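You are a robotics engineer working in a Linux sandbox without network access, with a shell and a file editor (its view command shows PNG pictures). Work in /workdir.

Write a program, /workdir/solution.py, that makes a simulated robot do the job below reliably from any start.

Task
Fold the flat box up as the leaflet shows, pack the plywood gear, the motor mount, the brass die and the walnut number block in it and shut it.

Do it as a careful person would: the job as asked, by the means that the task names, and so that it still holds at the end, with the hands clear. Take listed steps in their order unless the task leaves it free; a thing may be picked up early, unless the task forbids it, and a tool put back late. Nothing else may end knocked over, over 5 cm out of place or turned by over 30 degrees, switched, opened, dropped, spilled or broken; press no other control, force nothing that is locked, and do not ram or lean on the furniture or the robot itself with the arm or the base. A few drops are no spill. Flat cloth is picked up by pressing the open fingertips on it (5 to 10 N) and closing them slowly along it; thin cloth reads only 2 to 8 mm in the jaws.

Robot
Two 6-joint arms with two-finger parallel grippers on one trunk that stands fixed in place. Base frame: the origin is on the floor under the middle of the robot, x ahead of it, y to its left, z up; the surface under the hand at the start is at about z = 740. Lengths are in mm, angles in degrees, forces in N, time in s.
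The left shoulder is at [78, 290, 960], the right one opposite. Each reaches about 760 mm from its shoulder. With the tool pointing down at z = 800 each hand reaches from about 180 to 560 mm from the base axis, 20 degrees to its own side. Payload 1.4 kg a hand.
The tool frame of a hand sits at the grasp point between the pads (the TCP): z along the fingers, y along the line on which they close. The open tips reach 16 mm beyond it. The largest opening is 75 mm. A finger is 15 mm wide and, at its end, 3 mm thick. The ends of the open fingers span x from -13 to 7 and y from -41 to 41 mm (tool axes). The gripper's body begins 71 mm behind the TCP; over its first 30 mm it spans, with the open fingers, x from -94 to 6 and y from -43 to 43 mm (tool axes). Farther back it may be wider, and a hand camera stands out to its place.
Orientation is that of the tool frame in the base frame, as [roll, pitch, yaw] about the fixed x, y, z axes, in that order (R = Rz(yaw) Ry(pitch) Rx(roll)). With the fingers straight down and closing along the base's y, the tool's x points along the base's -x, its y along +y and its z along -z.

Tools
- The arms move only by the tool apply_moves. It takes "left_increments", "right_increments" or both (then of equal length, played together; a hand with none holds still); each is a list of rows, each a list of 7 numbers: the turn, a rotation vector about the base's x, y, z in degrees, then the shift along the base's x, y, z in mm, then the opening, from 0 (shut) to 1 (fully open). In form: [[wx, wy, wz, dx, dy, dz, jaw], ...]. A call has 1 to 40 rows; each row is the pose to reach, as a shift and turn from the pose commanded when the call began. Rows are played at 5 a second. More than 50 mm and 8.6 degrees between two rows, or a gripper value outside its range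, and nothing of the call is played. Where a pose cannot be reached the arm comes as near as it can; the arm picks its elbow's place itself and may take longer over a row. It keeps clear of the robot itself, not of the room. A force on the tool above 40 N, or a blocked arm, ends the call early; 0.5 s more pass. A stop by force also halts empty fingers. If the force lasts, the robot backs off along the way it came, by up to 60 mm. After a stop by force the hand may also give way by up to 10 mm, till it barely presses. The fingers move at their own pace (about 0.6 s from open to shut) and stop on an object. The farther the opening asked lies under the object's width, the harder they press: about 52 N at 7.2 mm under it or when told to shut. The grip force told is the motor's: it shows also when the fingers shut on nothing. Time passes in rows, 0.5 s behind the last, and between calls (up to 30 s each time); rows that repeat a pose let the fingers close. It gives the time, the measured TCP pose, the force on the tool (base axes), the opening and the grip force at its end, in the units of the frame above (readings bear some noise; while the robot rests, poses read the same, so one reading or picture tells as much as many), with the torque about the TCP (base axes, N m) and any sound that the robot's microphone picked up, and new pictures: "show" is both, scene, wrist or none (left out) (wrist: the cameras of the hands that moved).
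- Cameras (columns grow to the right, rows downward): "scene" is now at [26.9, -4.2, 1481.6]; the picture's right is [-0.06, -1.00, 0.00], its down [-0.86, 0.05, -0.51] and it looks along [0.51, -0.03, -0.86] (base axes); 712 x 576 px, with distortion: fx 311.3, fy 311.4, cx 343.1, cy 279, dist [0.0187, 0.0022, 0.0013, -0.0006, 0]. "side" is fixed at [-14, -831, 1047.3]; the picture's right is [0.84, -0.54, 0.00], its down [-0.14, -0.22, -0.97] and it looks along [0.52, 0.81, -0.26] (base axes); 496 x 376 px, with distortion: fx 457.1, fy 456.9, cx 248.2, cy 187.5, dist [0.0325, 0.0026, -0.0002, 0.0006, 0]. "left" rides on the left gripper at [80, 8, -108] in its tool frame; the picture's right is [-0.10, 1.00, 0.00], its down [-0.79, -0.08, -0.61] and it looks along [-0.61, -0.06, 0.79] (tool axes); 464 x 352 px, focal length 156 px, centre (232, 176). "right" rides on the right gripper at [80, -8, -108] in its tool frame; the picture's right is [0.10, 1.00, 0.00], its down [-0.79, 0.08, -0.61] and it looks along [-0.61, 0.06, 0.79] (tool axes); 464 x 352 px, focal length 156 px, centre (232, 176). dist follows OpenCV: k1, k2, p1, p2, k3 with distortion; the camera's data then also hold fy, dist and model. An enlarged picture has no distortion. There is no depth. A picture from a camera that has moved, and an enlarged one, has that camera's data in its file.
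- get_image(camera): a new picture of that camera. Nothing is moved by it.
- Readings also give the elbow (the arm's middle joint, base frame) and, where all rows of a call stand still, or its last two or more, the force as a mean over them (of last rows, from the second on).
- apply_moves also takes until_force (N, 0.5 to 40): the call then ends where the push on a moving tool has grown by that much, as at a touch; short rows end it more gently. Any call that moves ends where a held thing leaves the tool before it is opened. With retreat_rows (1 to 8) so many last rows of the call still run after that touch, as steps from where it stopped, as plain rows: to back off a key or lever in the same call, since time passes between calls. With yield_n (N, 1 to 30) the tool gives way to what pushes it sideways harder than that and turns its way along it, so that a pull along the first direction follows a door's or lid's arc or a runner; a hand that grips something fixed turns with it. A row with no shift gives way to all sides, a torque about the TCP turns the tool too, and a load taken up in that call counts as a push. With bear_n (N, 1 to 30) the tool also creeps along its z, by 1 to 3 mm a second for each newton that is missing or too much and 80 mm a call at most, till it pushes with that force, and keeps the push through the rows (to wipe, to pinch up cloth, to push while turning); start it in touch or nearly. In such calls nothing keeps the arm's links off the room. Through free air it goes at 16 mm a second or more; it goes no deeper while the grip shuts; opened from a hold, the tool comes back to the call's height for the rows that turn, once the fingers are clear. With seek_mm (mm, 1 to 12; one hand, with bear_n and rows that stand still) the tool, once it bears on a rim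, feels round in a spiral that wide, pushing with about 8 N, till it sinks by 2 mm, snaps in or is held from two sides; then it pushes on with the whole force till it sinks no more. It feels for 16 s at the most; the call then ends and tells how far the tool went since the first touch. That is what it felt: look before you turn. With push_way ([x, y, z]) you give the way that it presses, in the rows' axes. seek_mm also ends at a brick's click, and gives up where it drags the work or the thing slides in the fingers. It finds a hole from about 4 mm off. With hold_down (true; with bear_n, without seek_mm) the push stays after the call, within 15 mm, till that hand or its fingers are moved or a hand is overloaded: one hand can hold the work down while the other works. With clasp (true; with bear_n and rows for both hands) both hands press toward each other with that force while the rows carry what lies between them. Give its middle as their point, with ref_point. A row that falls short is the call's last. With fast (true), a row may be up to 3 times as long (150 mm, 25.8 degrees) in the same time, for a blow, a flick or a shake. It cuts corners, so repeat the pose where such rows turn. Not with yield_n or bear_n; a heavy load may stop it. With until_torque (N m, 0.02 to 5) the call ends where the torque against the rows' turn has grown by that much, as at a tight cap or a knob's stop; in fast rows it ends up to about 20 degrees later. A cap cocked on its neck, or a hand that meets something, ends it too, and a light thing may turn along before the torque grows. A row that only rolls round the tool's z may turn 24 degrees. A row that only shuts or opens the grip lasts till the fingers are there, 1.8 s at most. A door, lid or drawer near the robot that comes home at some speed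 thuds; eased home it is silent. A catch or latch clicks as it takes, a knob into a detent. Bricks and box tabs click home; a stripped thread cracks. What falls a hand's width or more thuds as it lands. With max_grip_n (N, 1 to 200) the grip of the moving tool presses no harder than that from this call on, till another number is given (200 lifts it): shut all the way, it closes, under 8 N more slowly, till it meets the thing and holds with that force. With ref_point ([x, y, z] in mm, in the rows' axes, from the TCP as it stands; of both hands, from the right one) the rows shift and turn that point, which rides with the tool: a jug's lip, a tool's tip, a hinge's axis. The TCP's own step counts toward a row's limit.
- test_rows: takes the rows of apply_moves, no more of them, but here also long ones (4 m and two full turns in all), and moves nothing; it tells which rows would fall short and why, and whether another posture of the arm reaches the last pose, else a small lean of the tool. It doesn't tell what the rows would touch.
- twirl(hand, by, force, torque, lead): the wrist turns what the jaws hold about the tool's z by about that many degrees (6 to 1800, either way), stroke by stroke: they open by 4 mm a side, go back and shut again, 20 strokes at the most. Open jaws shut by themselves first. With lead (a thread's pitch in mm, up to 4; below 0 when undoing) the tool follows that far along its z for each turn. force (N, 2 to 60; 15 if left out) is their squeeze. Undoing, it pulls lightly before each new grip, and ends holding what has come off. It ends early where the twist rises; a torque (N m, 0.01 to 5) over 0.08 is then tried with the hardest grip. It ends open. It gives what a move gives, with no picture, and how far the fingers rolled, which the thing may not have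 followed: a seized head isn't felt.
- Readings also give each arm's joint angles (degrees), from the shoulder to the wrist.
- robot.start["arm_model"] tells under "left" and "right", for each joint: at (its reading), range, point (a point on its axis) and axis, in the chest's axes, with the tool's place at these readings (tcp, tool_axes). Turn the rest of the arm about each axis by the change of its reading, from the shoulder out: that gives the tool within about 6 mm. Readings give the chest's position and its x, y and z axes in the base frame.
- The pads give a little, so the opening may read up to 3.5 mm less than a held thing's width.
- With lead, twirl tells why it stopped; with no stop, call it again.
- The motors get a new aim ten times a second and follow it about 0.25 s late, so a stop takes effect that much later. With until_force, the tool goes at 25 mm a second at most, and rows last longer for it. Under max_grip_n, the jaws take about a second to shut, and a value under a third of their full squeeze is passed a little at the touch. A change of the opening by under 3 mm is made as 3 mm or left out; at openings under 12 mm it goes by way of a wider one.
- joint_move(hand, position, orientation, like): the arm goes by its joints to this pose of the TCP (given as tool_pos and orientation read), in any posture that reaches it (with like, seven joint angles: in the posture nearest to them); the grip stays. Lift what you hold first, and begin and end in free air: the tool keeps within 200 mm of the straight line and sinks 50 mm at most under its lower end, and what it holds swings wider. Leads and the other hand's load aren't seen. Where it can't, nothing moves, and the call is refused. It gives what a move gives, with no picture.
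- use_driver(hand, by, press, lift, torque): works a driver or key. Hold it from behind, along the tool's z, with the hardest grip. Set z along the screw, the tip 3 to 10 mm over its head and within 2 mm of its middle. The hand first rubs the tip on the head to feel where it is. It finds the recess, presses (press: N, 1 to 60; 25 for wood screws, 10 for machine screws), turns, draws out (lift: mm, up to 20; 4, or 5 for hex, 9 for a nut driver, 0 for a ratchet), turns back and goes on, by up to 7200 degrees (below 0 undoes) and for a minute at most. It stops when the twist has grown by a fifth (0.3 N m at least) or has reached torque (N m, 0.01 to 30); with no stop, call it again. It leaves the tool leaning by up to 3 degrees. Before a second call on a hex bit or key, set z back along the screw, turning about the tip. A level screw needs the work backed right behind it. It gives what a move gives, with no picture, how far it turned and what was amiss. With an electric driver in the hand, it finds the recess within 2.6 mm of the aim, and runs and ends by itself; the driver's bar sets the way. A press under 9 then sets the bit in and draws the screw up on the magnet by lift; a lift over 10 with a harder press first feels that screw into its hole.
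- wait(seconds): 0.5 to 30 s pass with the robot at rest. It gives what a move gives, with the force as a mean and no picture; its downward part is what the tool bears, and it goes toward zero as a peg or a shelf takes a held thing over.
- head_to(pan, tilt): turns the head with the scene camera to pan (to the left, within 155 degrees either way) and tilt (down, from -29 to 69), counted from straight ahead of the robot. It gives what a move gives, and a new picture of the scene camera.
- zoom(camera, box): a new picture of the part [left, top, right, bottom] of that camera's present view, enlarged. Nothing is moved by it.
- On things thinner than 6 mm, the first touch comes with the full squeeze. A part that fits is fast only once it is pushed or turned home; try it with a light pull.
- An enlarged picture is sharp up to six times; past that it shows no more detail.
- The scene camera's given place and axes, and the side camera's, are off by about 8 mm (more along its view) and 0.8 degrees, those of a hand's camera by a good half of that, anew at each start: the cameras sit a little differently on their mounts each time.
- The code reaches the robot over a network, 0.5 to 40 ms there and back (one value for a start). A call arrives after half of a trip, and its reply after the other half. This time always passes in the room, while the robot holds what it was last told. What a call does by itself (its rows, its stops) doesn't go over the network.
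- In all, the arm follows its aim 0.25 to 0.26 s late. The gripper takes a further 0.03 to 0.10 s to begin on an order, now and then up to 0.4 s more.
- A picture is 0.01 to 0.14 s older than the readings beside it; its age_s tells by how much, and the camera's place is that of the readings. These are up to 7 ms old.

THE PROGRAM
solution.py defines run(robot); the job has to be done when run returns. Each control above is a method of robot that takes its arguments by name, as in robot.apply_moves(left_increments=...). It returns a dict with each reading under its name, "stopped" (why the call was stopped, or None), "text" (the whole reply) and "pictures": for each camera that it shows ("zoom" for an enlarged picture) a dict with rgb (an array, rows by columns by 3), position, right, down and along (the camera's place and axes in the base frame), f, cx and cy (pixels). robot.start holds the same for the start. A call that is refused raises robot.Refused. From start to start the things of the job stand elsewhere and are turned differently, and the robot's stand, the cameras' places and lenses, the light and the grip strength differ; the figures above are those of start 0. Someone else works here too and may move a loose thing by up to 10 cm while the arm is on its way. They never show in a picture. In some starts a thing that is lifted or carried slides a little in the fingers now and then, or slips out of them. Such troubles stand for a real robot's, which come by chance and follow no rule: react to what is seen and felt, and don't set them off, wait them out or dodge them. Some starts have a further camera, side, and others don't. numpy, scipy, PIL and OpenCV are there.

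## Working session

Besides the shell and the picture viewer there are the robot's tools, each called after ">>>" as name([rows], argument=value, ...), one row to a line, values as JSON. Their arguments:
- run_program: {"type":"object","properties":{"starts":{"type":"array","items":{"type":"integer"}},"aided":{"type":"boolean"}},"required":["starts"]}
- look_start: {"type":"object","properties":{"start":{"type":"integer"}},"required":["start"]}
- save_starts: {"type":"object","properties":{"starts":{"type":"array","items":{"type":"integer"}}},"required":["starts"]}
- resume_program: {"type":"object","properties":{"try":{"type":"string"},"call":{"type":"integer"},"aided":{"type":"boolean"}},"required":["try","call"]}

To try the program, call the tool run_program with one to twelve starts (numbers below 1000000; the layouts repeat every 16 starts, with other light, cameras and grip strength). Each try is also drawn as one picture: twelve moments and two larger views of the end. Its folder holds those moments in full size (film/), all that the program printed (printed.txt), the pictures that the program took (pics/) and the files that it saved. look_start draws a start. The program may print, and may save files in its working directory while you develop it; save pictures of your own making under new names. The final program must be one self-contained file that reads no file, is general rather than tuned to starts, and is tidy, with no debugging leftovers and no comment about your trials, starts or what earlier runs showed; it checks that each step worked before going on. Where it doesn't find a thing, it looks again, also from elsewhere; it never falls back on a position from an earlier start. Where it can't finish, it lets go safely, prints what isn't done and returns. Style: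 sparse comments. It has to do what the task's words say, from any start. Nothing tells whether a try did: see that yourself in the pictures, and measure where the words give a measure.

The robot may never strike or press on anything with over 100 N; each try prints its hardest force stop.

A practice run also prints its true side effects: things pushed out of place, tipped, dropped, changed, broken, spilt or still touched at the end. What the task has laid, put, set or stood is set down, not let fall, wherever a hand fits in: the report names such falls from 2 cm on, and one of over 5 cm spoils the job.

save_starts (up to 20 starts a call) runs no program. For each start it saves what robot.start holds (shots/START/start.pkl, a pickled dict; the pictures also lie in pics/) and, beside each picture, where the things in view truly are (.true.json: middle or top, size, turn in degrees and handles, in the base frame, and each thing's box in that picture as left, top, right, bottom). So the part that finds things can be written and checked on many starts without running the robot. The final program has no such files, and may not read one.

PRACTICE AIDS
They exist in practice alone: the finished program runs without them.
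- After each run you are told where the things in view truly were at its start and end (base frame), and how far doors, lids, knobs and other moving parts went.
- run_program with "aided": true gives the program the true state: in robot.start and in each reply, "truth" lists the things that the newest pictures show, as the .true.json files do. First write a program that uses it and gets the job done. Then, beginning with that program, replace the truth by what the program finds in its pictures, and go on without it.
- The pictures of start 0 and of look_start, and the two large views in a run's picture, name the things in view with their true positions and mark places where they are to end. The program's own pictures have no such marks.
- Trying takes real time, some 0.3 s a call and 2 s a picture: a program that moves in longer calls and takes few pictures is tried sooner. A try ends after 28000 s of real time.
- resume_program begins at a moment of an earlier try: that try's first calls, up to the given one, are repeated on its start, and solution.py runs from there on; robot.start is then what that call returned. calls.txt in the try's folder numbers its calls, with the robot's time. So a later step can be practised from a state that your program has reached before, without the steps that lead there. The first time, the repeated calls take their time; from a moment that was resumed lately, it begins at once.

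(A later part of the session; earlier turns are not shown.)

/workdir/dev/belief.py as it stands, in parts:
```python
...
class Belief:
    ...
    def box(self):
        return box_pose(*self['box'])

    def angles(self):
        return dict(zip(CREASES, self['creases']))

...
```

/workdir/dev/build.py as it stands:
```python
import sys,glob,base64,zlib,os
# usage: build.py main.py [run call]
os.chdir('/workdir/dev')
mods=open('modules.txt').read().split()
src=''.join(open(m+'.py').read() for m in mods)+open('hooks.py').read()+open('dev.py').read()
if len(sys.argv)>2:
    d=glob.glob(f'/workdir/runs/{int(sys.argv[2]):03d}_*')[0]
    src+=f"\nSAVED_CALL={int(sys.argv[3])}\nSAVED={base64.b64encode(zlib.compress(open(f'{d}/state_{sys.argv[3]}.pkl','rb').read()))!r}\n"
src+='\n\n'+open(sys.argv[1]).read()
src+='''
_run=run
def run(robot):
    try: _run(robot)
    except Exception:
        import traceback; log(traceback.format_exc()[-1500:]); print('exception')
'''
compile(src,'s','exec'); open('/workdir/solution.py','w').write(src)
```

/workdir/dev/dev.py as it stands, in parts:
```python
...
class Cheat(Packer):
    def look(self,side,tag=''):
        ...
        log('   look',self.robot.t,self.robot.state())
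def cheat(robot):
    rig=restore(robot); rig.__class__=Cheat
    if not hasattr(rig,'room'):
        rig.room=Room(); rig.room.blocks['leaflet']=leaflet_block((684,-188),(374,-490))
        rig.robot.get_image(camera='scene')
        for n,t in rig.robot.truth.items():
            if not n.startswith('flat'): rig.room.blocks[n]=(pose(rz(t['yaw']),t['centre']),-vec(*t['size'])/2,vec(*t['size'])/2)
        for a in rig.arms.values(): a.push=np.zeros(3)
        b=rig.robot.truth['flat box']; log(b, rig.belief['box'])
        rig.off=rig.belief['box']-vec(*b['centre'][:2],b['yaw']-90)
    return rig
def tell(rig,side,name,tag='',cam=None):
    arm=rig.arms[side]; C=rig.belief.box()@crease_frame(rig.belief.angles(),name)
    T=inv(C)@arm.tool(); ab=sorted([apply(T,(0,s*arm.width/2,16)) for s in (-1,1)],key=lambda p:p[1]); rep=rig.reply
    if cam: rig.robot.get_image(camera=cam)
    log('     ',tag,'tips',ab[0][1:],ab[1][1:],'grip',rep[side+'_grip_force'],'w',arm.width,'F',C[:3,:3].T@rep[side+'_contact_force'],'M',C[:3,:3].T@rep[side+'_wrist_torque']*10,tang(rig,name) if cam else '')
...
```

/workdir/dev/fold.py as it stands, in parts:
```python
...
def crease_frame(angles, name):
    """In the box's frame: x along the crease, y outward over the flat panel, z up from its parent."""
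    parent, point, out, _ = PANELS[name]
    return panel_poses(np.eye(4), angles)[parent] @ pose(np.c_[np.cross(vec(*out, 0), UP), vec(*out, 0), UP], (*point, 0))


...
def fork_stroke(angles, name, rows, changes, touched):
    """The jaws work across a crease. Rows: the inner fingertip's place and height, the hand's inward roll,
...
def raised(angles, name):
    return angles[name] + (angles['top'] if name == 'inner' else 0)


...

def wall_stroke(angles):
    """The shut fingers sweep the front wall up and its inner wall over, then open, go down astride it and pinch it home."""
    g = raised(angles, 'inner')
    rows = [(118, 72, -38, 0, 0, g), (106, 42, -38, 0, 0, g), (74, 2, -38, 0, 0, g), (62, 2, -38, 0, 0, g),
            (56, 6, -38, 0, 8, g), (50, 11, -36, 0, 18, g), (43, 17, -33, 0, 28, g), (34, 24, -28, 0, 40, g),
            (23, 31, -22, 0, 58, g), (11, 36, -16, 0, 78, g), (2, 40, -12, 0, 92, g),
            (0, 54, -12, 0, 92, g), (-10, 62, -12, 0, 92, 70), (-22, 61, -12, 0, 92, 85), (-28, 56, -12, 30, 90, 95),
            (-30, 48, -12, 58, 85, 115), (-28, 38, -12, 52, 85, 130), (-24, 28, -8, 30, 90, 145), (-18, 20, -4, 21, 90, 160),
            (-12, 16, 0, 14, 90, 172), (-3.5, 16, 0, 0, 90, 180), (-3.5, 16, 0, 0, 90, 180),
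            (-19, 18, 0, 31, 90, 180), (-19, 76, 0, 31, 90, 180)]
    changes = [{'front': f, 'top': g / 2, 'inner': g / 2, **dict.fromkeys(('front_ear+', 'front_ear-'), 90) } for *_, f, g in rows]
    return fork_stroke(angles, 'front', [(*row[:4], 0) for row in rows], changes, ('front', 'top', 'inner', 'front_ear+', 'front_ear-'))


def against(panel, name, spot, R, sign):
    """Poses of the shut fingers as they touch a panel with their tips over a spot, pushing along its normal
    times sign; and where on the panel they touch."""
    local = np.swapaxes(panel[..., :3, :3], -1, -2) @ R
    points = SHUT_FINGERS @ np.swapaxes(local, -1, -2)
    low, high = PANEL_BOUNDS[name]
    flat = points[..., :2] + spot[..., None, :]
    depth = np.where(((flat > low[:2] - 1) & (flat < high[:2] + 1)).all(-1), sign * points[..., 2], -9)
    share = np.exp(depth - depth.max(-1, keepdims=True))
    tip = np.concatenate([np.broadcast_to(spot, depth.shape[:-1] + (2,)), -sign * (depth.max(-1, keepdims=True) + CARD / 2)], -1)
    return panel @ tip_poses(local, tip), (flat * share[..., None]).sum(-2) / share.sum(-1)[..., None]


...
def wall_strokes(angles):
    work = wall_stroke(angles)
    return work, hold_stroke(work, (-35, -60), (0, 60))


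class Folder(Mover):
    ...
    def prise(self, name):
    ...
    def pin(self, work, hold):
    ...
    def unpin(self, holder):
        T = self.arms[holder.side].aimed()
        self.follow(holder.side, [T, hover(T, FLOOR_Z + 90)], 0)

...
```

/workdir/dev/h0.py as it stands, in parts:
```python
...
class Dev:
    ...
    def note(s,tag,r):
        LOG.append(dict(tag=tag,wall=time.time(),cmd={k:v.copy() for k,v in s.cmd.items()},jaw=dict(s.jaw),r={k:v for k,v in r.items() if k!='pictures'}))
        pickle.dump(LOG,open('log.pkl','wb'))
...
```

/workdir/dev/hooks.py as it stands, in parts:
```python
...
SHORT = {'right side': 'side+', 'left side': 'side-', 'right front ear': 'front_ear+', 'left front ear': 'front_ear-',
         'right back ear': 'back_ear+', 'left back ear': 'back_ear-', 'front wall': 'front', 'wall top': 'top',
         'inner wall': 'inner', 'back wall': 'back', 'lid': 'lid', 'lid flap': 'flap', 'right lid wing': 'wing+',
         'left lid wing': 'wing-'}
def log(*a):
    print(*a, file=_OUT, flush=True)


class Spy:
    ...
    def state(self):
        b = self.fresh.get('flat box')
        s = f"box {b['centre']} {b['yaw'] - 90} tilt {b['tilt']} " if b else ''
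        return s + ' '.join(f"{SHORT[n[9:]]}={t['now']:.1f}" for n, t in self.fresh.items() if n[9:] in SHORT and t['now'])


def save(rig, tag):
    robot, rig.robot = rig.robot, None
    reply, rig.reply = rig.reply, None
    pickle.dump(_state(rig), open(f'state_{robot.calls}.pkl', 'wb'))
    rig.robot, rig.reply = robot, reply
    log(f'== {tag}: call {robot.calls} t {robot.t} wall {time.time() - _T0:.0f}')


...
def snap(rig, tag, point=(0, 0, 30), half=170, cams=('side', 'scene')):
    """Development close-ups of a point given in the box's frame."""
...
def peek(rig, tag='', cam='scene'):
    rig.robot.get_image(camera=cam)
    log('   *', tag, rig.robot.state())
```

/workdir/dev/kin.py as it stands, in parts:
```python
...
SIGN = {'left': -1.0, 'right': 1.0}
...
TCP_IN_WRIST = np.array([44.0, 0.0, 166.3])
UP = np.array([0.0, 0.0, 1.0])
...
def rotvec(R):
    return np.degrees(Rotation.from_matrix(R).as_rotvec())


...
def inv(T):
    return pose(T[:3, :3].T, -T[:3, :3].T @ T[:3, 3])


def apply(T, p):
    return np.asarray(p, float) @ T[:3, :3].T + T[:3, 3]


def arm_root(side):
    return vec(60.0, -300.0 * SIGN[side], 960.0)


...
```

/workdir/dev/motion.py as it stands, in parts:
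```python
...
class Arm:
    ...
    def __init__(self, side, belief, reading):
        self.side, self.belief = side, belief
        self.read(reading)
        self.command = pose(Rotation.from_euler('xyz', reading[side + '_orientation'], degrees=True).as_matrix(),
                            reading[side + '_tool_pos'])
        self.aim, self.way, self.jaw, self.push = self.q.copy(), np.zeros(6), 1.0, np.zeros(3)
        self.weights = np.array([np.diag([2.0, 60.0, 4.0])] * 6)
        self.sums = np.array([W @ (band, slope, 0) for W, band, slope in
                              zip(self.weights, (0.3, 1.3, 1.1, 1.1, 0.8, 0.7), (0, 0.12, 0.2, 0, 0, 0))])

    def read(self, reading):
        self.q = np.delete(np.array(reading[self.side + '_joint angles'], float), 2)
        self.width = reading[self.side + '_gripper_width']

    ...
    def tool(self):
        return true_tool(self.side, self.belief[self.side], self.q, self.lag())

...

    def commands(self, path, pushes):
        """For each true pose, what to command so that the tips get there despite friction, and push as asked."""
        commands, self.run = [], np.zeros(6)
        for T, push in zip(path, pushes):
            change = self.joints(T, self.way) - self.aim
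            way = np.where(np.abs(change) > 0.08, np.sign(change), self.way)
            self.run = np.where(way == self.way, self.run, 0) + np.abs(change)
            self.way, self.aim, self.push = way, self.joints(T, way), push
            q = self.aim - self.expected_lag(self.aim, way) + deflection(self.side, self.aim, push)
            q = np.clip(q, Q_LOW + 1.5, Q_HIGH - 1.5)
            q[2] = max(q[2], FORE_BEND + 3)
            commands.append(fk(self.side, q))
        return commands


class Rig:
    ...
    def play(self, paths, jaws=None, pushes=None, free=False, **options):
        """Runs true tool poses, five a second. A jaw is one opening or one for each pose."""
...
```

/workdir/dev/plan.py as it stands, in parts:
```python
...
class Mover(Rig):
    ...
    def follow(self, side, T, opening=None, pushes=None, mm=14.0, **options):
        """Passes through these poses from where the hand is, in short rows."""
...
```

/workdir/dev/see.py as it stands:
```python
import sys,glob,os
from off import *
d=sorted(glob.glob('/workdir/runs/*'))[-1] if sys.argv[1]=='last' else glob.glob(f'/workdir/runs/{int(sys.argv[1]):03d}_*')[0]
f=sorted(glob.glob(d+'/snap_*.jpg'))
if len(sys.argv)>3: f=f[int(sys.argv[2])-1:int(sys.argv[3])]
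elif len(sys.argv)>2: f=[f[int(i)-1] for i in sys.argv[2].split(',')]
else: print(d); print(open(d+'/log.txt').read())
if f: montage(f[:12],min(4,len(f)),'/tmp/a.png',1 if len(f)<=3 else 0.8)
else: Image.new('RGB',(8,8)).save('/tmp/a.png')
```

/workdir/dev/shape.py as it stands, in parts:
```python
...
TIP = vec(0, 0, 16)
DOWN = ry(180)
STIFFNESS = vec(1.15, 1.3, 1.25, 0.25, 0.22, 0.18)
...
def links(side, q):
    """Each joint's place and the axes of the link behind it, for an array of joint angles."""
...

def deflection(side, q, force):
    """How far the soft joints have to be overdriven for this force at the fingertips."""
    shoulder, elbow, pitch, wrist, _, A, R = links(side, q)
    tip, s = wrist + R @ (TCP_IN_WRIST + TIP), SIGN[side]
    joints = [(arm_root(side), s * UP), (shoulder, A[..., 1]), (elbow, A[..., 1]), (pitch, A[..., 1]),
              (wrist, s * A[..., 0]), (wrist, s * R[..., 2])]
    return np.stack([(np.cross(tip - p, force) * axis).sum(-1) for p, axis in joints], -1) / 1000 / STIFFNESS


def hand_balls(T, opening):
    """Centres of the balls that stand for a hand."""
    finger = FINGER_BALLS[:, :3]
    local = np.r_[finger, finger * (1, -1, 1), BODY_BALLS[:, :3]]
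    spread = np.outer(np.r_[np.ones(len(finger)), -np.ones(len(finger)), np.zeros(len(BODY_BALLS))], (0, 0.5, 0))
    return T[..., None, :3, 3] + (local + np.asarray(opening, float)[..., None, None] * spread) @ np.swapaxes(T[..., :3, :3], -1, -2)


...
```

```bash
cd /workdir/dev; python3 see.py last | cut -c1-170
```

```text
/workdir/runs/031_start14
       plywood gear [702.0, 155.0, 749.0] 101.0 0 [51.0, 50.0, 18.0]
       motor mount [558.0, -33.0, 748.0] 109.0 0 [56.0, 40.0, 16.0]
       brass die [504.0, 60.0, 748.0] 18.0 0 [34.0, 34.0, 16.0]
       walnut number block [713.0, -9.0, 749.0] 27.0 0 [58.0, 36.0, 18.0]
   look 220.1 box [369.0, -190.0, 741.0] 47.0 tilt 0 side+=72.4 front_ear+=0.3 back_ear+=0.2 front=0.2 top=-0.1 side-=72.7
drag right [ 23.9  76.   53.4  -8.1  78.2 -63.6] -0.5080005743034157
       walnut number block [684.0, -36.0, 749.0] 27.0 0 [58.0, 36.0, 18.0]
   look 230.6 box [369.0, -190.0, 741.0] 47.0 tilt 0 top=-0.1 front=0.2 front_ear+=0.3 side-=72.7 side+=72.4
drag left [ 14.3  64.2  82.7 -23.   81.6 -95.9] -0.5522341190933783
       plywood gear [701.0, 121.0, 765.0] 148.0 90 [51.0, 50.0, 18.0]
   look 244.4 box [369.0, -190.0, 741.0] 47.0 tilt 0 top=-0.1 front=0.2 front_ear+=0.3 side-=72.7 side+=72.4
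drag right [22.9 53.4 82.2 11.5 86.1 58.1] -0.8383318010144917
       motor mount [550.0, -63.0, 748.0] 114.0 0 [56.0, 40.0, 16.0]
   look 256.5 box [367.0, -193.0, 741.0] 46.0 tilt 0 top=-0.1 front=0.1 front_ear+=0.3 side-=72.7 side+=72.3
drag left [ 36.6  46.8  94.4  16.   99.3 -81.2] -0.909730802028698
       brass die [533.0, 57.0, 748.0] 18.0 0 [34.0, 34.0, 16.0]
   look 267.6 box [367.0, -193.0, 741.0] 46.0 tilt 0 top=-0.1 front_ear+=0.3 front=0.1 side-=72.7 wing-=0.3
== dragged: call 182 t 267.6 wall 188
   look 276.2 box [367.0, -193.0, 741.0] 46.0 tilt 0 top=-0.1 front=0.1 front_ear+=0.3 side-=72.7 side+=72.3
grip 55.4 56.0
   look 282.9 box [367.0, -193.0, 741.0] 46.0 tilt 0 top=-0.1 front=0.1 side-=72.7 front_ear+=0.3 side+=72.3
grip 55.4 56.0
       motor mount [596.0, -128.0, 748.0] 90.0 0 [56.0, 40.0, 16.0]
   look 288.9 box [367.0, -193.0, 741.0] 46.0 tilt 0 top=-0.1 front=0.1 side-=72.7 front_ear+=0.3 side+=72.3
   look 298.9 box [367.0, -193.0, 741.0] 46.0 tilt 0 top=-0.1 front=0.1 front_ear+=0.3 side-=72.7 side+=72.3
grip 32.6 34.0
   look 306.0 box [367.0, -193.0, 741.0] 46.0 tilt 0 top=-0.1 front=0.1 side-=72.7 front_ear+=0.3 side+=72.3
grip 32.6 34.0
       brass die [614.0, 34.0, 748.0] 3.0 0 [34.0, 34.0, 16.0]
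   look 312.0 box [367.0, -193.0, 741.0] 46.0 tilt 0 top=-0.1 front=0.1 side-=72.7 front_ear+=0.3 side+=72.3
== cleared: call 205 t 312.0 wall 247
   look 314.9 box [367.0, -193.0, 741.0] 46.0 tilt 0 side+=72.3 back_ear+=0.2 front_ear+=0.3 front=0.1 top=-0.1 side-=72.7
   look 322.1 box [394.0, -90.0, 741.0] 79.0 tilt 0 side+=72.4 front_ear+=0.3 back_ear+=0.2 front=0.1 top=-0.1 side-=72.6
== carried: call 211 t 322.1 wall 269
   look 330.9 box [394.0, -90.0, 741.0] 79.0 tilt 0 back_ear+=0.2 side+=72.4 side-=72.6 front=0.1 front_ear+=0.3
   look 337.5 box [394.0, -90.0, 741.0] 79.0 tilt 0 back=0.1 front_ear+=0.3 back_ear+=0.2 side+=72.4 side-=72.6 lid=-0.1 top=-0.1 front=0.1
   * ear box [394.0, -90.0, 741.0] 79.0 tilt 0 front_ear+=131.6 back=0.1 side+=69.4 front=0.1 top=-0.1 back_ear+=0.2 side-=72.6 lid=-0.1
   look 351.0 box [394.0, -90.0, 741.0] 79.0 tilt 0 front_ear+=74.4 front=0.1 top=-0.1 back=0.1 back_ear+=0.2 side-=72.6 side+=69.4
   [1] front_ear+ side: box [394.0, -90.0, 741.0] 79.0 tilt 0 front_ear+=74.4 front=0.1 back=0.1 top=-0.1 back_ear+=0.2 side-=72.6 side+=69.4
== front_ear+: call 224 t 351.0 wall 314
   look 356.2 box [394.0, -90.0, 741.0] 79.0 tilt 0 front_ear+=74.4 front=0.1 back=0.1 top=-0.1 back_ear+=0.2 side+=69.4 side-=72.6
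   look 361.2 box [394.0, -90.0, 741.0] 79.0 tilt 0 back=0.1 back_ear+=0.2 side+=69.4 side-=72.6 lid=-0.1 top=-0.1 front_ear+=74.4 front=0.1
   * ear box [394.0, -90.0, 741.0] 79.0 tilt 0 front_ear-=131.9 back=0.2 side-=65.9 front=0.1 back_ear+=0.2 top=-0.1 side+=69.4 front_ear+=74.4
   look 374.7 box [394.0, -90.0, 741.0] 79.0 tilt 0 front_ear-=74.4 front=0.1 back=0.1 top=-0.1 back_ear+=0.2 side+=69.4 side-=65.7 front_ear+=74.4
   [2] front_ear- side: box [394.0, -90.0, 741.0] 79.0 tilt 0 front_ear-=74.4 front=0.1 back=0.1 top=-0.1 back_ear+=0.2 side+=69.4 side-=65.7 front_ear+=74.4
== front_ear-: call 236 t 374.7 wall 354
   look 387.4 box [394.0, -90.0, 741.0] 79.0 tilt 0 front_ear+=74.4 front=0.1 side+=69.4 front_ear-=74.4 top=-0.1 side-=65.7 back_ear+=0.2 back=0.1
   look 392.7 box [394.0, -90.0, 741.0] 79.0 tilt 0 front_ear+=74.4 front=0.1 top=-0.1 side+=69.4 front_ear-=74.4 wing-=0.3 side-=65.7 back=0.1
   * ear box [394.0, -90.0, 741.0] 79.0 tilt 0 back_ear-=133.5 front_ear+=74.4 front=0.1 side-=68.1 top=-0.1 back=0.1 side+=69.4 front_ear-=74.4 back_ear+=0.2
   look 406.6 box [394.0, -90.0, 741.0] 79.0 tilt 0 back_ear-=75.5 front_ear+=74.4 back=0.1 front=0.1 front_ear-=74.4 side+=69.4 top=-0.1 side-=68.0 lid=-0.1 wing-=0.3
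   [3] back_ear- side: box [394.0, -90.0, 741.0] 79.0 tilt 0 back_ear-=75.5 front_ear+=74.4 back=0.1 front=0.1 front_ear-=74.4 side+=69.4 top=-0.1 side-=68.0 lid=-0.1 win
== back_ear-: call 249 t 406.6 wall 401
   look 412.6 box [394.0, -90.0, 741.0] 79.0 tilt 0 back_ear-=75.5 front_ear-=74.4 front_ear+=74.4 front=0.1 back=0.1 top=-0.1 side-=68.0 side+=69.4 wing-=0.3
   look 417.5 box [394.0, -90.0, 741.0] 79.0 tilt 0 front=0.1 front_ear-=74.4 front_ear+=74.4 top=-0.1 back_ear+=0.2 side-=68.0 side+=69.4
   * ear box [394.0, -90.0, 741.0] 79.0 tilt 0 back_ear+=133.1 front=0.1 side+=69.7 front_ear-=74.3 front_ear+=74.3 top=-0.1 side-=68.0 back_ear-=75.5
   look 431.0 box [394.0, -90.0, 742.0] 80.0 tilt 0 back_ear+=75.4 front_ear-=74.3 front_ear+=74.3 front=0.1 side-=68.0 top=-0.1 side+=67.9 back_ear-=75.5
   [4] back_ear+ side: box [394.0, -90.0, 742.0] 80.0 tilt 0 back_ear+=75.4 front_ear-=74.3 front_ear+=74.3 front=0.1 side-=68.0 top=-0.1 side+=67.9 back_ear-=75.5
== back_ear+: call 261 t 431.0 wall 442
```

```bash
cd /workdir/dev; cat > e7.py <<'E'
def run(robot):
    rig=cheat(robot); rig.look('right')
    for i in range(5):
        if raised(rig.belief.angles(),'inner')>36: break
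        rig.prise('inner')
    snap(rig,'prised',(100,0,20),110,cams=('side',))
    save(rig,'prised')
    way,holder=rig.pin(*wall_strokes(rig.belief.angles()))
    save(rig,'pinned')
    T=rig.belief.box()@way.T; s=way.side; log(s,way.score,holder.T[2][:3,3],rotvec(way.T[-1][:3,:3]@DOWN))
    a=0
    for b in (4,6,8,11,13,15,17,19,22,24):
        rig.follow(s,T[a:b],way.opening[a:b],mm=9); a=b
        tell(rig,s,'front',str(b)); snap(rig,str(b),(90,0,35),110,cams=('side',))
    rig.unpin(holder); rig.look(s)
    save(rig,'front')
E
python3 - <<'E'
s=open('hooks.py').read()
s=s.replace('''for n, t in self.fresh.items() if n[9:] in SHORT and t['now'])''','''for n, t in sorted(self.fresh.items()) if n[9:] in SHORT and self.changed(n, t['now']))

    def changed(self, n, a):
        old = self.__dict__.setdefault('told', {})
        if abs(old.get(n, 0) - a) < 0.8: return False
        old[n] = a
        return True''')
s=s.replace('''s = f"box {b['centre']} {b['yaw'] - 90} tilt {b['tilt']} " if b else \'\'''','''s = f"box {b['centre'][0]:.0f},{b['centre'][1]:.0f},{b['centre'][2]:.0f} {b['yaw'] - 90:.0f} t{b['tilt']} " if b else \'\'''')
open('hooks.py','w').write(s)
E
python3 build.py e7.py 31 261
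```

```text
(no output)
```

>>> resume_program(try="031_start14", call=261, aided=true)

```text
start 14: the program ran to its end; ended at 491 s after 51 calls; force stops 0; side effects: parts box inner is still touched; picture: runs/032_start14/film.png
truly, at the start (base frame, mm): flat box middle [325.0, -154.0, 741.0], turned 123.0 degrees; plywood gear middle [702.0, 155.0, 749.0], turned 101.0 degrees; flat box inside top [324.0, -155.0, 743.0], turned 123.0 degrees; motor mount middle [558.0, -33.0, 748.0], turned 109.0 degrees; brass die middle [504.0, 60.0, 748.0], turned 18.0 degrees; walnut number block middle [713.0, -9.0, 749.0], turned 27.0 degrees; flat box right side middle [264.0, -60.0, 741.0], turned to -0.0 degrees (shut 90.0, open 0.0); flat box back wall middle [236.0, -213.0, 741.0], turned to -0.0 degrees (shut 90.0, open 0.0); flat box front wall middle [415.0, -96.0, 741.0], turned to -0.0 degrees (shut 90.0, open 0.0); flat box right back ear middle [175.0, -119.0, 741.0], turned to 0.0 degrees (shut 90.0, open 0.0); flat box right front ear middle [354.0, -2.0, 741.0], turned to -0.0 degrees (shut 90.0, open 0.0); flat box left side middle [387.0, -248.0, 741.0], turned to 0.0 degrees (shut 90.0, open 0.0); flat box wall top middle [439.0, -80.0, 741.0], turned to -0.0 degrees (shut 90.0, open 0.0); flat box inner wall middle [463.0, -64.0, 741.0], turned to -0.0 degrees (shut 90.0, open 0.0); flat box left back ear middle [297.0, -306.0, 741.0], turned to 0.0 degrees (shut 90.0, open 0.0); flat box left front ear middle [477.0, -189.0, 741.0], turned to -0.0 degrees (shut 90.0, open 0.0)
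truly, at the end (base frame, mm): flat box middle [391.0, -91.0, 742.0], turned 171.0 degrees; plywood gear middle [701.0, 121.0, 765.0], turned 148.0 degrees; flat box inside top [391.0, -93.0, 743.0], turned 171.0 degrees; motor mount middle [596.0, -128.0, 748.0], turned 90.0 degrees; brass die middle [614.0, 34.0, 748.0], turned 0.0 degrees; walnut number block middle [684.0, -36.0, 749.0], turned 27.0 degrees; flat box inner wall middle [404.0, -10.0, 817.0], turned to 49.6 degrees (shut 90.0, open 0.0); flat box wall top middle [406.0, 5.0, 794.0], turned to 5.4 degrees (shut 90.0, open 0.0); flat box front wall middle [405.0, -3.0, 766.0], turned to 73.7 degrees (shut 90.0, open 0.0); flat box right front ear middle [337.0, 0.0, 775.0], turned to 83.1 degrees (shut 90.0, open 0.0); flat box left back ear middle [446.0, -186.0, 775.0], turned to 74.8 degrees (shut 90.0, open 0.0); flat box left side middle [485.0, -105.0, 766.0], turned to 70.5 degrees (shut 90.0, open 0.0); flat box left front ear middle [470.0, -20.0, 775.0], turned to 83.2 degrees (shut 90.0, open 0.0); flat box back wall middle [375.0, -197.0, 742.0], turned to -0.0 degrees (shut 90.0, open 0.0); flat box right side middle [297.0, -76.0, 766.0], turned to 70.3 degrees (shut 90.0, open 0.0); flat box right back ear middle [310.0, -165.0, 775.0], turned to 75.1 degrees (shut 90.0, open 0.0)
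truly, parts that move: flat box right side turns from 90 (shut) to 0 (open) degrees: -0 at the start, -0 to 79.5 on the way, 70.3 at the end; flat box back wall turns from 90 (shut) to 0 (open) degrees: -0 at the start, -0 to 0.2 on the way, -0 at the end; flat box front wall turns from 90 (shut) to 0 (open) degrees: -0 at the start, -0.5 to 98.6 on the way, 73.7 at the end; flat box right back ear turns from 90 (shut) to 0 (open) degrees: 0 at the start, 0 to 134.2 on the way, 75.1 at the end; flat box right front ear turns from 90 (shut) to 0 (open) degrees: -0 at the start, -0 to 131.6 on the way, 83.1 at the end; flat box left side turns from 90 (shut) to 0 (open) degrees: 0 at the start, 0 to 72.7 on the way, 70.5 at the end; flat box wall top turns from 90 (shut) to 0 (open) degrees: -0 at the start, -0.1 to 11.2 on the way, 5.4 at the end; flat box inner wall turns from 90 (shut) to 0 (open) degrees: -0 at the start, -0 to 84.7 on the way, 49.6 at the end
```

```bash
cd /workdir/dev; python3 see.py last | cut -c1-170
```

```text
/workdir/runs/032_start14
       brass die [614.0, 34.0, 748.0] 0.0 0 [34.0, 34.0, 16.0]
   look 431.2 box 394,-90,741 79 t0 back_ear-=75.2 front_ear-=73.9 side-=68.2 back_ear+=75.6 front_ear+=73.9 side+=67.6
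   look 434.2 box 394,-90,741 79 t0 
      prised True tips [-4.8  2.1] [28.8 38.2] grip 9.7 w 49.3 F [-2.2  2.2 18.2] M [-2.7  0.2 -0.4] 42.6
   look 442.2 box 395,-87,742 80 t0 inner=16.8 top=2.4
   look 444.2 box 395,-87,742 80 t0 
      prised False tips [-0.3  4.6] [28.7 33.8] grip 10.3 w 41.1 F [-0.2  2.7 17.5] M [-1.8  0.1  0.2] 66.3
   look 452.2 box 392,-84,742 81 t0 inner=30.9
   look 454.2 box 392,-84,742 81 t0 
      prised False tips [-3.8  3.1] [20.4 26.5] grip 0.0 w 33.7 F [-1.4  3.3 17.3] M [-1.8  0.2  0.1] 84.7
   look 462.4 box 393,-80,742 81 t0 inner=43.0
   [1] prised side: box 393,-80,742 81 t0 
== prised: call 285 t 462.4 wall 277
   look 467.0 box 393,-80,742 81 t0 
   look 472.2 box 393,-80,741 81 t0 front=0.8
== pinned: call 290 t 472.2 wall 293
left 9.860308019214576 [-36.2 -43.9  17.8] [ -9.4  -9.4 -89.6]
      4 tips [68.   2.6] [68.   2.6] grip 38.6 w 0.0 F [-0.3  1.4  2.7] M [-1.   0.  -0.5] 
   [2] 4 side: box 393,-80,741 81 t0 inner=52.6 top=5.5
      6 tips [60.2  9.1] [60.2  9.1] grip 38.7 w 0.0 F [-1.5  2.4 -2.3] M [-0.7 -0.2 -0.4] 
   [3] 6 side: box 393,-80,741 81 t0 front=5.7 inner=58.1 top=7.0
      8 tips [58.3 15.9] [58.3 15.9] grip 39.0 w 0.0 F [-0.6  4.5 -3. ] M [-0.4 -0.7 -0.6] 
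   [4] 8 side: box 393,-80,741 81 t0 front=11.7 inner=61.8 top=8.6
      11 tips [45.1 38.8] [45.1 38.8] grip 38.9 w 0.0 F [-4.5  9.5  2.4] M [ 0.5  0.3 -0.8] 
   [5] 11 side: box 392,-80,741 81 t0 front=34.6 inner=58.8 top=9.4
      13 tips [15.6 63.2] [15.6 63.2] grip 39.3 w 0.0 F [-0.6  2.9 -0.8] M [ 0.6 -0.3 -0.5] 
   [6] 13 side: box 392,-81,741 81 t0 front=68.7 inner=50.4 front_ear-=80.1 front_ear+=79.9 top=7.5
      15 tips [-18.6  63.8] [10.7 57.9] grip 0.0 w 29.9 F [1.5 2.3 8. ] M [-0.7  0.2  0.1] 
   [7] 15 side: box 392,-81,741 81 t0 front=97.1 inner=51.9 front_ear-=110.9 side-=69.9 front_ear+=111.3 side+=69.4
      17 tips [-22.8  61.5] [27.1 49.6] grip 0.0 w 51.3 F [-0.6  4.1 13.2] M [-3.   0.3  0.1] 
   [8] 17 side: box 392,-81,741 81 t0 front=98.6 inner=54.8 front_ear-=117.6 front_ear+=118.7 top=11.1
      19 tips [-22.9  60.3] [-2.4 57.9] grip 0.0 w 20.7 F [-6.6  5.1 14.6] M [-2.   0.3 -0.9] 
   [9] 19 side: box 392,-81,741 81 t0 inner=57.4 front_ear-=118.9 front_ear+=119.7
      22 tips [-22.   61.1] [-22.   61.1] grip 42.6 w 0.0 F [-0.9 -1.1 13.4] M [-0.7  1.4 -0.1] 
   [10] 22 side: box 392,-81,741 81 t0 front=97.7 inner=60.5 side-=70.9 side+=70.6 top=10.2
      24 tips [-10.6  78.6] [20.3 79.5] grip 0.1 w 30.9 F [ 0.4  0.7 -1.2] M [-0.3 -0.1  0.4] 
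   [11] 24 side: box 392,-81,741 81 t0 front=81.9 inner=49.4 front_ear-=86.5 front_ear+=86.4 top=5.5
   look 491.1 box 391,-91,741 81 t0 front=73.8 front_ear-=83.2 front_ear+=83.2
== front: call 312 t 491.1 wall 337
```

View /tmp/a.png

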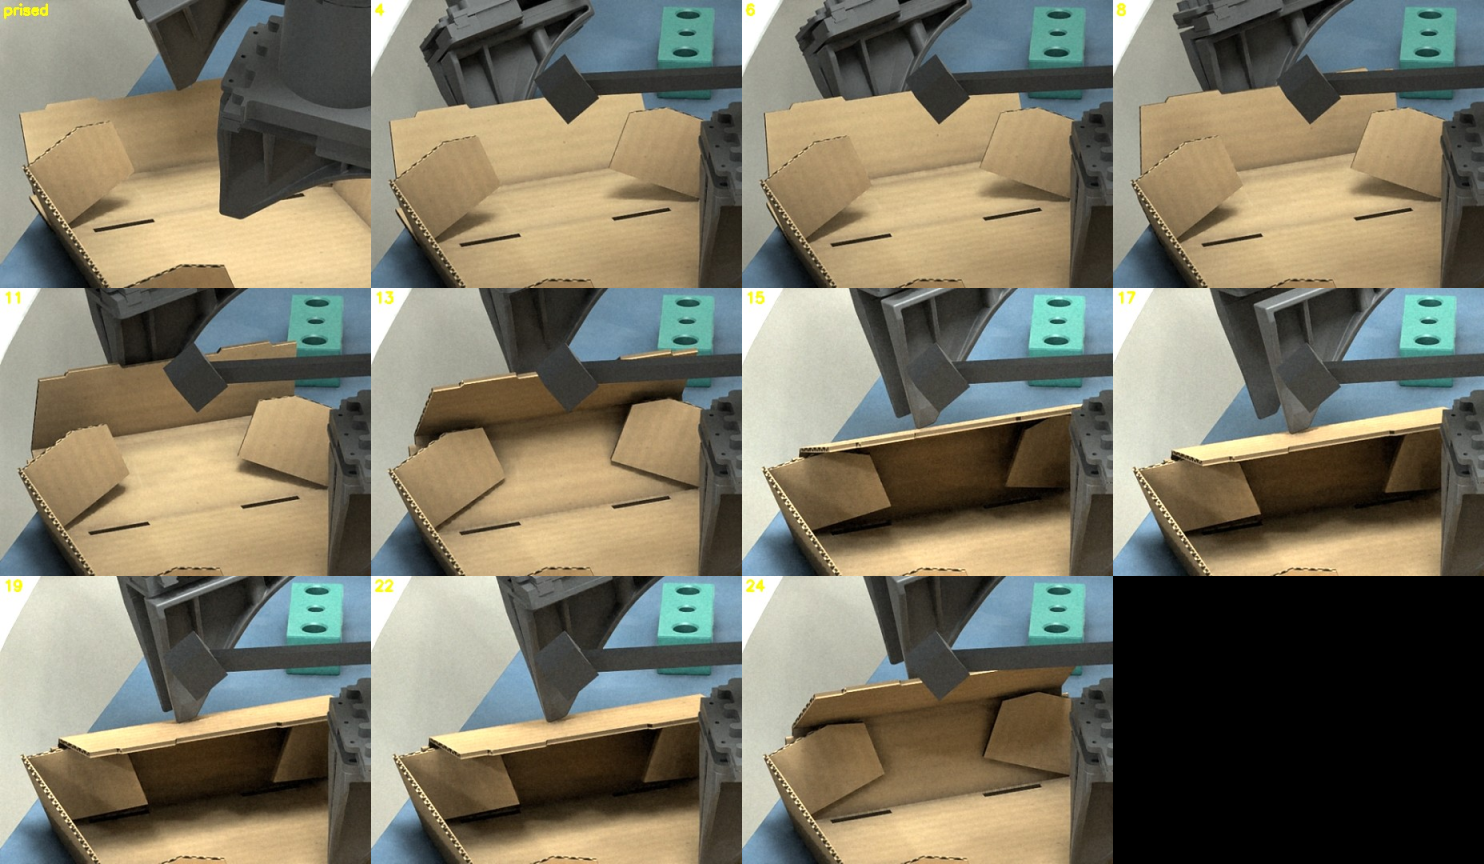

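```bash
cd /workdir/dev; python3 - <<'E'
s=open('shape.py').read()
a=s.index('def deflection'); b=s.index('def hand_balls')
s=s[:a]+'''def compliance(side, q):
    """Degrees that each soft joint gives for a force (N) and a torque (N m) at the fingertips."""
    shoulder, elbow, pitch, wrist, _, A, R = links(side, q)
    tip, s = wrist + R @ (TCP_IN_WRIST + TIP), SIGN[side]
    joints = [(arm_root(side), s * UP + 0 * tip), (shoulder, A[..., 1]), (elbow, A[..., 1]), (pitch, A[..., 1]),
              (wrist, s * A[..., 0]), (wrist, s * R[..., 2])]
    return np.stack([np.concatenate([np.cross(axis, tip - p) / 1000, axis], -1) for p, axis in joints], -2) / STIFFNESS[:, None]


def deflection(side, q, force):
    return (compliance(side, q)[..., :3] @ force[..., None])[..., 0]


'''+s[b:]
open('shape.py','w').write(s)
s=open('motion.py').read()
s=s.replace("        self.weights = np.array","        self.extra = np.zeros(6)\n        self.weights = np.array")
s=s.replace("+ deflection(self.side, self.aim, push)\n","+ deflection(self.side, self.aim, push) + self.extra\n")
s=s.replace('''    def commands(self''','''    def insist(self, limit):
        """Adds to the overdrive what the joints still fall short by, up to this force."""
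        self.extra = self.extra + 0.8 * (self.aim - self.q)
        wrench = np.linalg.lstsq(compliance(self.side, self.aim), self.extra, 1e-3)[0]
        self.extra /= max(1, np.linalg.norm(wrench[:3] + self.push) / limit, np.linalg.norm(wrench[3:]) / 1.2)

    def commands(self''')
open('motion.py','w').write(s)
s=open('plan.py').read()
s+='''
    def force(self, side, T, opening, pushes=None, limit=24, lag=8):
        """Passes through these poses against a load, one by one, leaning harder wherever the hand falls behind."""
        arm = self.arms[side]
        for i, goal in enumerate(T):
            for _ in range(3):
                self.follow(side, goal, opening[i], None if pushes is None else pushes[i], mm=10)
                arm.insist(limit)
                behind = np.linalg.norm(apply(arm.tool(), TIP) - apply(goal, TIP))
                if behind < lag:
                    break
            self.note(side, i, behind)

    def relax(self, side):
        arm = self.arms[side]
        arm.extra = np.zeros(6)
        self.play({side: [arm.tool()] * 2})
'''
open('plan.py','w').write(s)
s=open('fold.py').read()
a=s.index('def wall_stroke('); b=s.index('def against')
s=s[:a]+'''def wall_stroke(angles):
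    """The shut fingers sweep the front wall up and its inner wall over, then open, go down astride it and pinch it home."""
    g = raised(angles, 'inner')
    rows = [(118, 72, -38, 0, 0, g), (106, 42, -38, 0, 0, g), (74, 2, -38, 0, 0, g), (62, 3, -38, 0, 0, g),
            (55, 8, -38, 0, 10, g), (46, 17, -35, 0, 24, g), (35, 27, -30, 0, 42, g), (22, 37, -26, 0, 62, g),
            (8, 46, -22, 0, 82, g), (-4, 57, -22, 0, 92, g), (-18, 65, -22, 0, 95, 60), (-33, 66, -22, 0, 95, 70),
            (-38, 60, -22, 50, 92, 80), (-38, 51, -22, 46, 90, 92), (-37, 43, -19, 42, 90, 106), (-34, 36, -16, 37, 90, 120),
            (-29, 30, -12, 31, 90, 135), (-23, 25, -9, 24, 90, 150), (-15, 21, -4, 16, 90, 165), (-3.5, 19, 0, 0, 90, 180),
            (-19, 20, 0, 31, 90, 180), (-19, 80, 0, 31, 90, 180)]
    changes = [{'front': f, 'top': g / 2, 'inner': g / 2, 'front_ear+': 90, 'front_ear-': 90} for *_, f, g in rows]
    return fork_stroke(angles, 'front', [(*row[:4], 0) for row in rows], changes, ('front', 'top', 'inner', 'front_ear+', 'front_ear-'))


'''+s[b:]
open('fold.py','w').write(s)
s=open('dev.py').read()
s=s.replace("def cheat(robot):","""    def note(self,side,i,behind):
        arm=self.arms[side]; C=self.belief.box()@crease_frame(self.belief.angles(),self.noting)
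        w=np.linalg.lstsq(compliance(side,arm.aim),arm.extra,1e-3)[0]
        T=inv(C)@arm.tool(); ab=sorted([apply(T,(0,s*arm.width/2,16)) for s in (-1,1)],key=lambda p:p[1])
        log(f'  {i} behind {behind:.0f} tips',ab[0][1:].round(),ab[1][1:].round(),'w',arm.width,'grip',self.reply[side+'_grip_force'],'push',(C[:3,:3].T@w[:3]).round())
        if i in self.snaps: snap(self,str(i),*self.snapat,cams=('side',))
        else: peek(self,'',side)
def cheat(robot):""")
s=s.replace("    return rig\ndef tell","    for a in rig.arms.values(): a.__dict__.setdefault('extra',np.zeros(6))\n    return rig\ndef tell")
open('dev.py','w').write(s)
E
cat > e7.py <<'E'
def run(robot):
    rig=cheat(robot); rig.look('right')
    way,holder=rig.pin(*wall_strokes(rig.belief.angles()))
    T=rig.belief.box()@way.T; s=way.side; log(s,way.score,holder.T[2][:3,3],rotvec(way.T[-1][:3,:3]@DOWN))
    rig.noting='front'; rig.snaps=(5,7,9,10,11,12,13,14,15,16); rig.snapat=((90,0,35),110)
    rig.follow(s,T[:3],0)
    rig.force(s,T[3:-2],way.opening[3:-2])
    rig.relax(s)
    rig.follow(s,T[-2:],way.opening[-2:])
    rig.unpin(holder); rig.look(s)
    snap(rig,'end',*rig.snapat,cams=('side',s))
    save(rig,'front')
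E
python3 build.py e7.py 32 285
```

```text
(no output)
```

>>> resume_program(try="032_start14", call=285, aided=true)

```text
start 14: the program ran to its end; ended at 515 s after 71 calls; force stops 0; side effects: parts box inner is still touched; picture: runs/033_start14/film.png
truly, at the start (base frame, mm): flat box middle [325.0, -154.0, 741.0], turned 123.0 degrees; plywood gear middle [702.0, 155.0, 749.0], turned 101.0 degrees; flat box inside top [324.0, -155.0, 743.0], turned 123.0 degrees; motor mount middle [558.0, -33.0, 748.0], turned 109.0 degrees; brass die middle [504.0, 60.0, 748.0], turned 18.0 degrees; walnut number block middle [713.0, -9.0, 749.0], turned 27.0 degrees; flat box right side middle [264.0, -60.0, 741.0], turned to -0.0 degrees (shut 90.0, open 0.0); flat box back wall middle [236.0, -213.0, 741.0], turned to -0.0 degrees (shut 90.0, open 0.0); flat box front wall middle [415.0, -96.0, 741.0], turned to -0.0 degrees (shut 90.0, open 0.0); flat box right back ear middle [175.0, -119.0, 741.0], turned to 0.0 degrees (shut 90.0, open 0.0); flat box right front ear middle [354.0, -2.0, 741.0], turned to -0.0 degrees (shut 90.0, open 0.0); flat box left side middle [387.0, -248.0, 741.0], turned to 0.0 degrees (shut 90.0, open 0.0); flat box wall top middle [439.0, -80.0, 741.0], turned to -0.0 degrees (shut 90.0, open 0.0); flat box inner wall middle [463.0, -64.0, 741.0], turned to -0.0 degrees (shut 90.0, open 0.0); flat box left back ear middle [297.0, -306.0, 741.0], turned to 0.0 degrees (shut 90.0, open 0.0); flat box left front ear middle [477.0, -189.0, 741.0], turned to -0.0 degrees (shut 90.0, open 0.0)
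truly, at the end (base frame, mm): flat box middle [390.0, -92.0, 742.0], turned 172.0 degrees; plywood gear middle [701.0, 121.0, 765.0], turned 148.0 degrees; flat box inside top [390.0, -94.0, 743.0], turned 172.0 degrees; motor mount middle [596.0, -128.0, 748.0], turned 90.0 degrees; brass die middle [614.0, 34.0, 748.0], turned 0.0 degrees; walnut number block middle [684.0, -36.0, 749.0], turned 27.0 degrees; flat box inner wall middle [402.0, -8.0, 817.0], turned to 47.4 degrees (shut 90.0, open 0.0); flat box wall top middle [403.0, 5.0, 794.0], turned to 4.8 degrees (shut 90.0, open 0.0); flat box front wall middle [402.0, -3.0, 766.0], turned to 72.0 degrees (shut 90.0, open 0.0); flat box left back ear middle [447.0, -186.0, 774.0], turned to 74.8 degrees (shut 90.0, open 0.0); flat box right front ear middle [335.0, -2.0, 775.0], turned to 82.7 degrees (shut 90.0, open 0.0); flat box left side middle [484.0, -104.0, 766.0], turned to 71.4 degrees (shut 90.0, open 0.0); flat box left front ear middle [468.0, -20.0, 775.0], turned to 82.8 degrees (shut 90.0, open 0.0); flat box back wall middle [376.0, -198.0, 742.0], turned to 0.0 degrees (shut 90.0, open 0.0); flat box right back ear middle [311.0, -168.0, 775.0], turned to 75.1 degrees (shut 90.0, open 0.0); flat box right side middle [296.0, -79.0, 766.0], turned to 71.1 degrees (shut 90.0, open 0.0)
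truly, parts that move: flat box right side turns from 90 (shut) to 0 (open) degrees: -0 at the start, -0 to 75.8 on the way, 71.1 at the end; flat box back wall turns from 90 (shut) to 0 (open) degrees: -0 at the start, -0 to 0.2 on the way, 0 at the end; flat box front wall turns from 90 (shut) to 0 (open) degrees: -0 at the start, -0.5 to 97.4 on the way, 72 at the end; flat box right back ear turns from 90 (shut) to 0 (open) degrees: 0 at the start, 0 to 75.6 on the way, 75.1 at the end; flat box right front ear turns from 90 (shut) to 0 (open) degrees: -0 at the start, -0 to 127.7 on the way, 82.7 at the end; flat box left side turns from 90 (shut) to 0 (open) degrees: 0 at the start, 0 to 76.1 on the way, 71.4 at the end; flat box wall top turns from 90 (shut) to 0 (open) degrees: -0 at the start, -0.1 to 13.9 on the way, 4.8 at the end; flat box inner wall turns from 90 (shut) to 0 (open) degrees: -0 at the start, -0 to 84.7 on the way, 47.4 at the end
```

```bash
cd /workdir/dev; python3 see.py last | cut -c1-170
```

```text
/workdir/runs/033_start14
   look 462.5 box 393,-80,742 81 t0 inner=43.0 back_ear-=74.9 front_ear-=73.5 back_ear+=75.2 front_ear+=73.5 side+=67.6 top=3.1
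   look 466.9 box 393,-80,742 81 t0 side-=68.2
   look 472.1 box 393,-80,741 81 t0 front=0.9
left 10.598437978902446 [-36.2 -43.9  17.8] [ -9.4  -9.4 -89.6]
  0 behind 6 tips [68.  4.] [68.  4.] w 0.0 grip 38.7 push [-0. -2. -0.]
   *  box 393,-80,741 81 t0 inner=52.8 top=5.7
  1 behind 7 tips [61.  6.] [61.  6.] w 0.0 grip 38.6 push [-4. -2.  1.]
   *  box 393,-80,741 81 t0 front=3.9 inner=57.6 top=6.9
  2 behind 13 tips [58. 14.] [58. 14.] w 0.0 grip 38.8 push [ 0. -7. -1.]
   *  box 393,-80,741 81 t0 front=10.5 inner=55.9
  3 behind 10 tips [45. 28.] [45. 28.] w 0.0 grip 38.8 push [  2. -11.  -6.]
   *  box 391,-85,741 82 t0 front=25.4 top=7.8
  4 behind 19 tips [ 8. 50.] [ 8. 50.] w 0.0 grip 39.0 push [ 3.  0. -5.]
   *  box 391,-87,741 82 t0 front=73.6 inner=39.8 front_ear-=82.3 side-=67.3 front_ear+=82.2 side+=66.7 top=3.3
  5 behind 5 tips [11. 50.] [11. 50.] w 0.0 grip 38.9 push [ 4. -2. -2.]
   [1] 5 side: box 391,-87,741 82 t0 front=70.6 front_ear-=80.9 front_ear+=80.7
  6 behind 7 tips [ 4. 58.] [ 4. 58.] w 0.0 grip 39.2 push [ 0. -2. -3.]
   *  box 391,-87,741 82 t0 front=80.2 front_ear-=85.3 front_ear+=85.2
  7 behind 4 tips [-15.  64.] [-15.  64.] w 0.0 grip 38.0 push [ 2. -3. -2.]
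   [2] 7 side: box 391,-87,741 82 t0 front=93.4 front_ear-=100.0 front_ear+=100.3
  8 behind 6 tips [-27.  66.] [-27.  66.] w 0.0 grip 38.6 push [-0. -3. -2.]
   *  box 391,-87,741 82 t0 front=96.8 inner=46.7 front_ear-=108.9 side-=68.4 front_ear+=108.9 side+=68.4 top=7.0
  9 behind 17 tips [-53.  70.] [-8. 48.] w 50.0 grip 1.1 push [-4.  3.  0.]
   [3] 9 side: box 391,-87,741 82 t0 inner=58.3 front_ear-=112.1 side-=70.4 front_ear+=112.1 side+=70.4 top=8.0
  10 behind 19 tips [-52.  67.] [-10.  47.] w 46.6 grip 2.6 push [ 1. -0. -2.]
   [4] 10 side: box 391,-87,741 82 t0 inner=61.8 front_ear-=113.3 front_ear+=113.3
  11 behind 22 tips [-50.  63.] [-11.  48.] w 42.2 grip 3.5 push [ -2.   2. -10.]
   [5] 11 side: box 391,-87,741 82 t0 inner=64.1 front_ear-=116.1 side-=72.5 front_ear+=116.1 side+=72.4 top=9.0
  12 behind 24 tips [-47.  60.] [-10.  47.] w 38.8 grip 7.8 push [ -1.   0. -12.]
   [6] 12 side: box 391,-87,741 82 t0 inner=67.9 front_ear-=117.1 side-=73.5 front_ear+=117.1 side+=73.5
  13 behind 29 tips [-42.  59.] [-12.  50.] w 31.6 grip 5.7 push [-2.  1. -7.]
   [7] 13 side: box 391,-87,741 82 t0 front_ear-=119.1 side-=74.7 front_ear+=119.4 side+=74.7 top=11.7
  14 behind 33 tips [-38.  58.] [-13.  52.] w 25.5 grip 8.6 push [ -2.   0. -11.]
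   [8] 14 side: box 391,-87,741 82 t0 inner=71.6 front_ear-=120.6 front_ear+=120.9 top=10.2
  15 behind 36 tips [-31.  57.] [-14.  54.] w 17.7 grip 8.0 push [-3.  2. -7.]
   [9] 15 side: box 391,-87,741 82 t0 front_ear-=122.1 side-=76.1 front_ear+=123.7 side+=75.8 top=12.0
  16 behind 39 tips [-19.  57.] [-19.  57.] w 0.0 grip 42.4 push [-3.  2. -4.]
   [10] 16 side: box 391,-87,741 82 t0 inner=63.5 side-=73.4 front_ear+=124.9 side+=74.2 top=13.9
   look 515.2 box 390,-92,741 82 t0 front=72.3 inner=47.4 front_ear-=82.9 side-=71.4 front_ear+=82.8 side+=71.1 top=4.8
   [11] end side: box 390,-92,741 82 t0 
   [12] end left: box 390,-92,741 82 t0 
== front: call 356 t 515.2 wall 212
```

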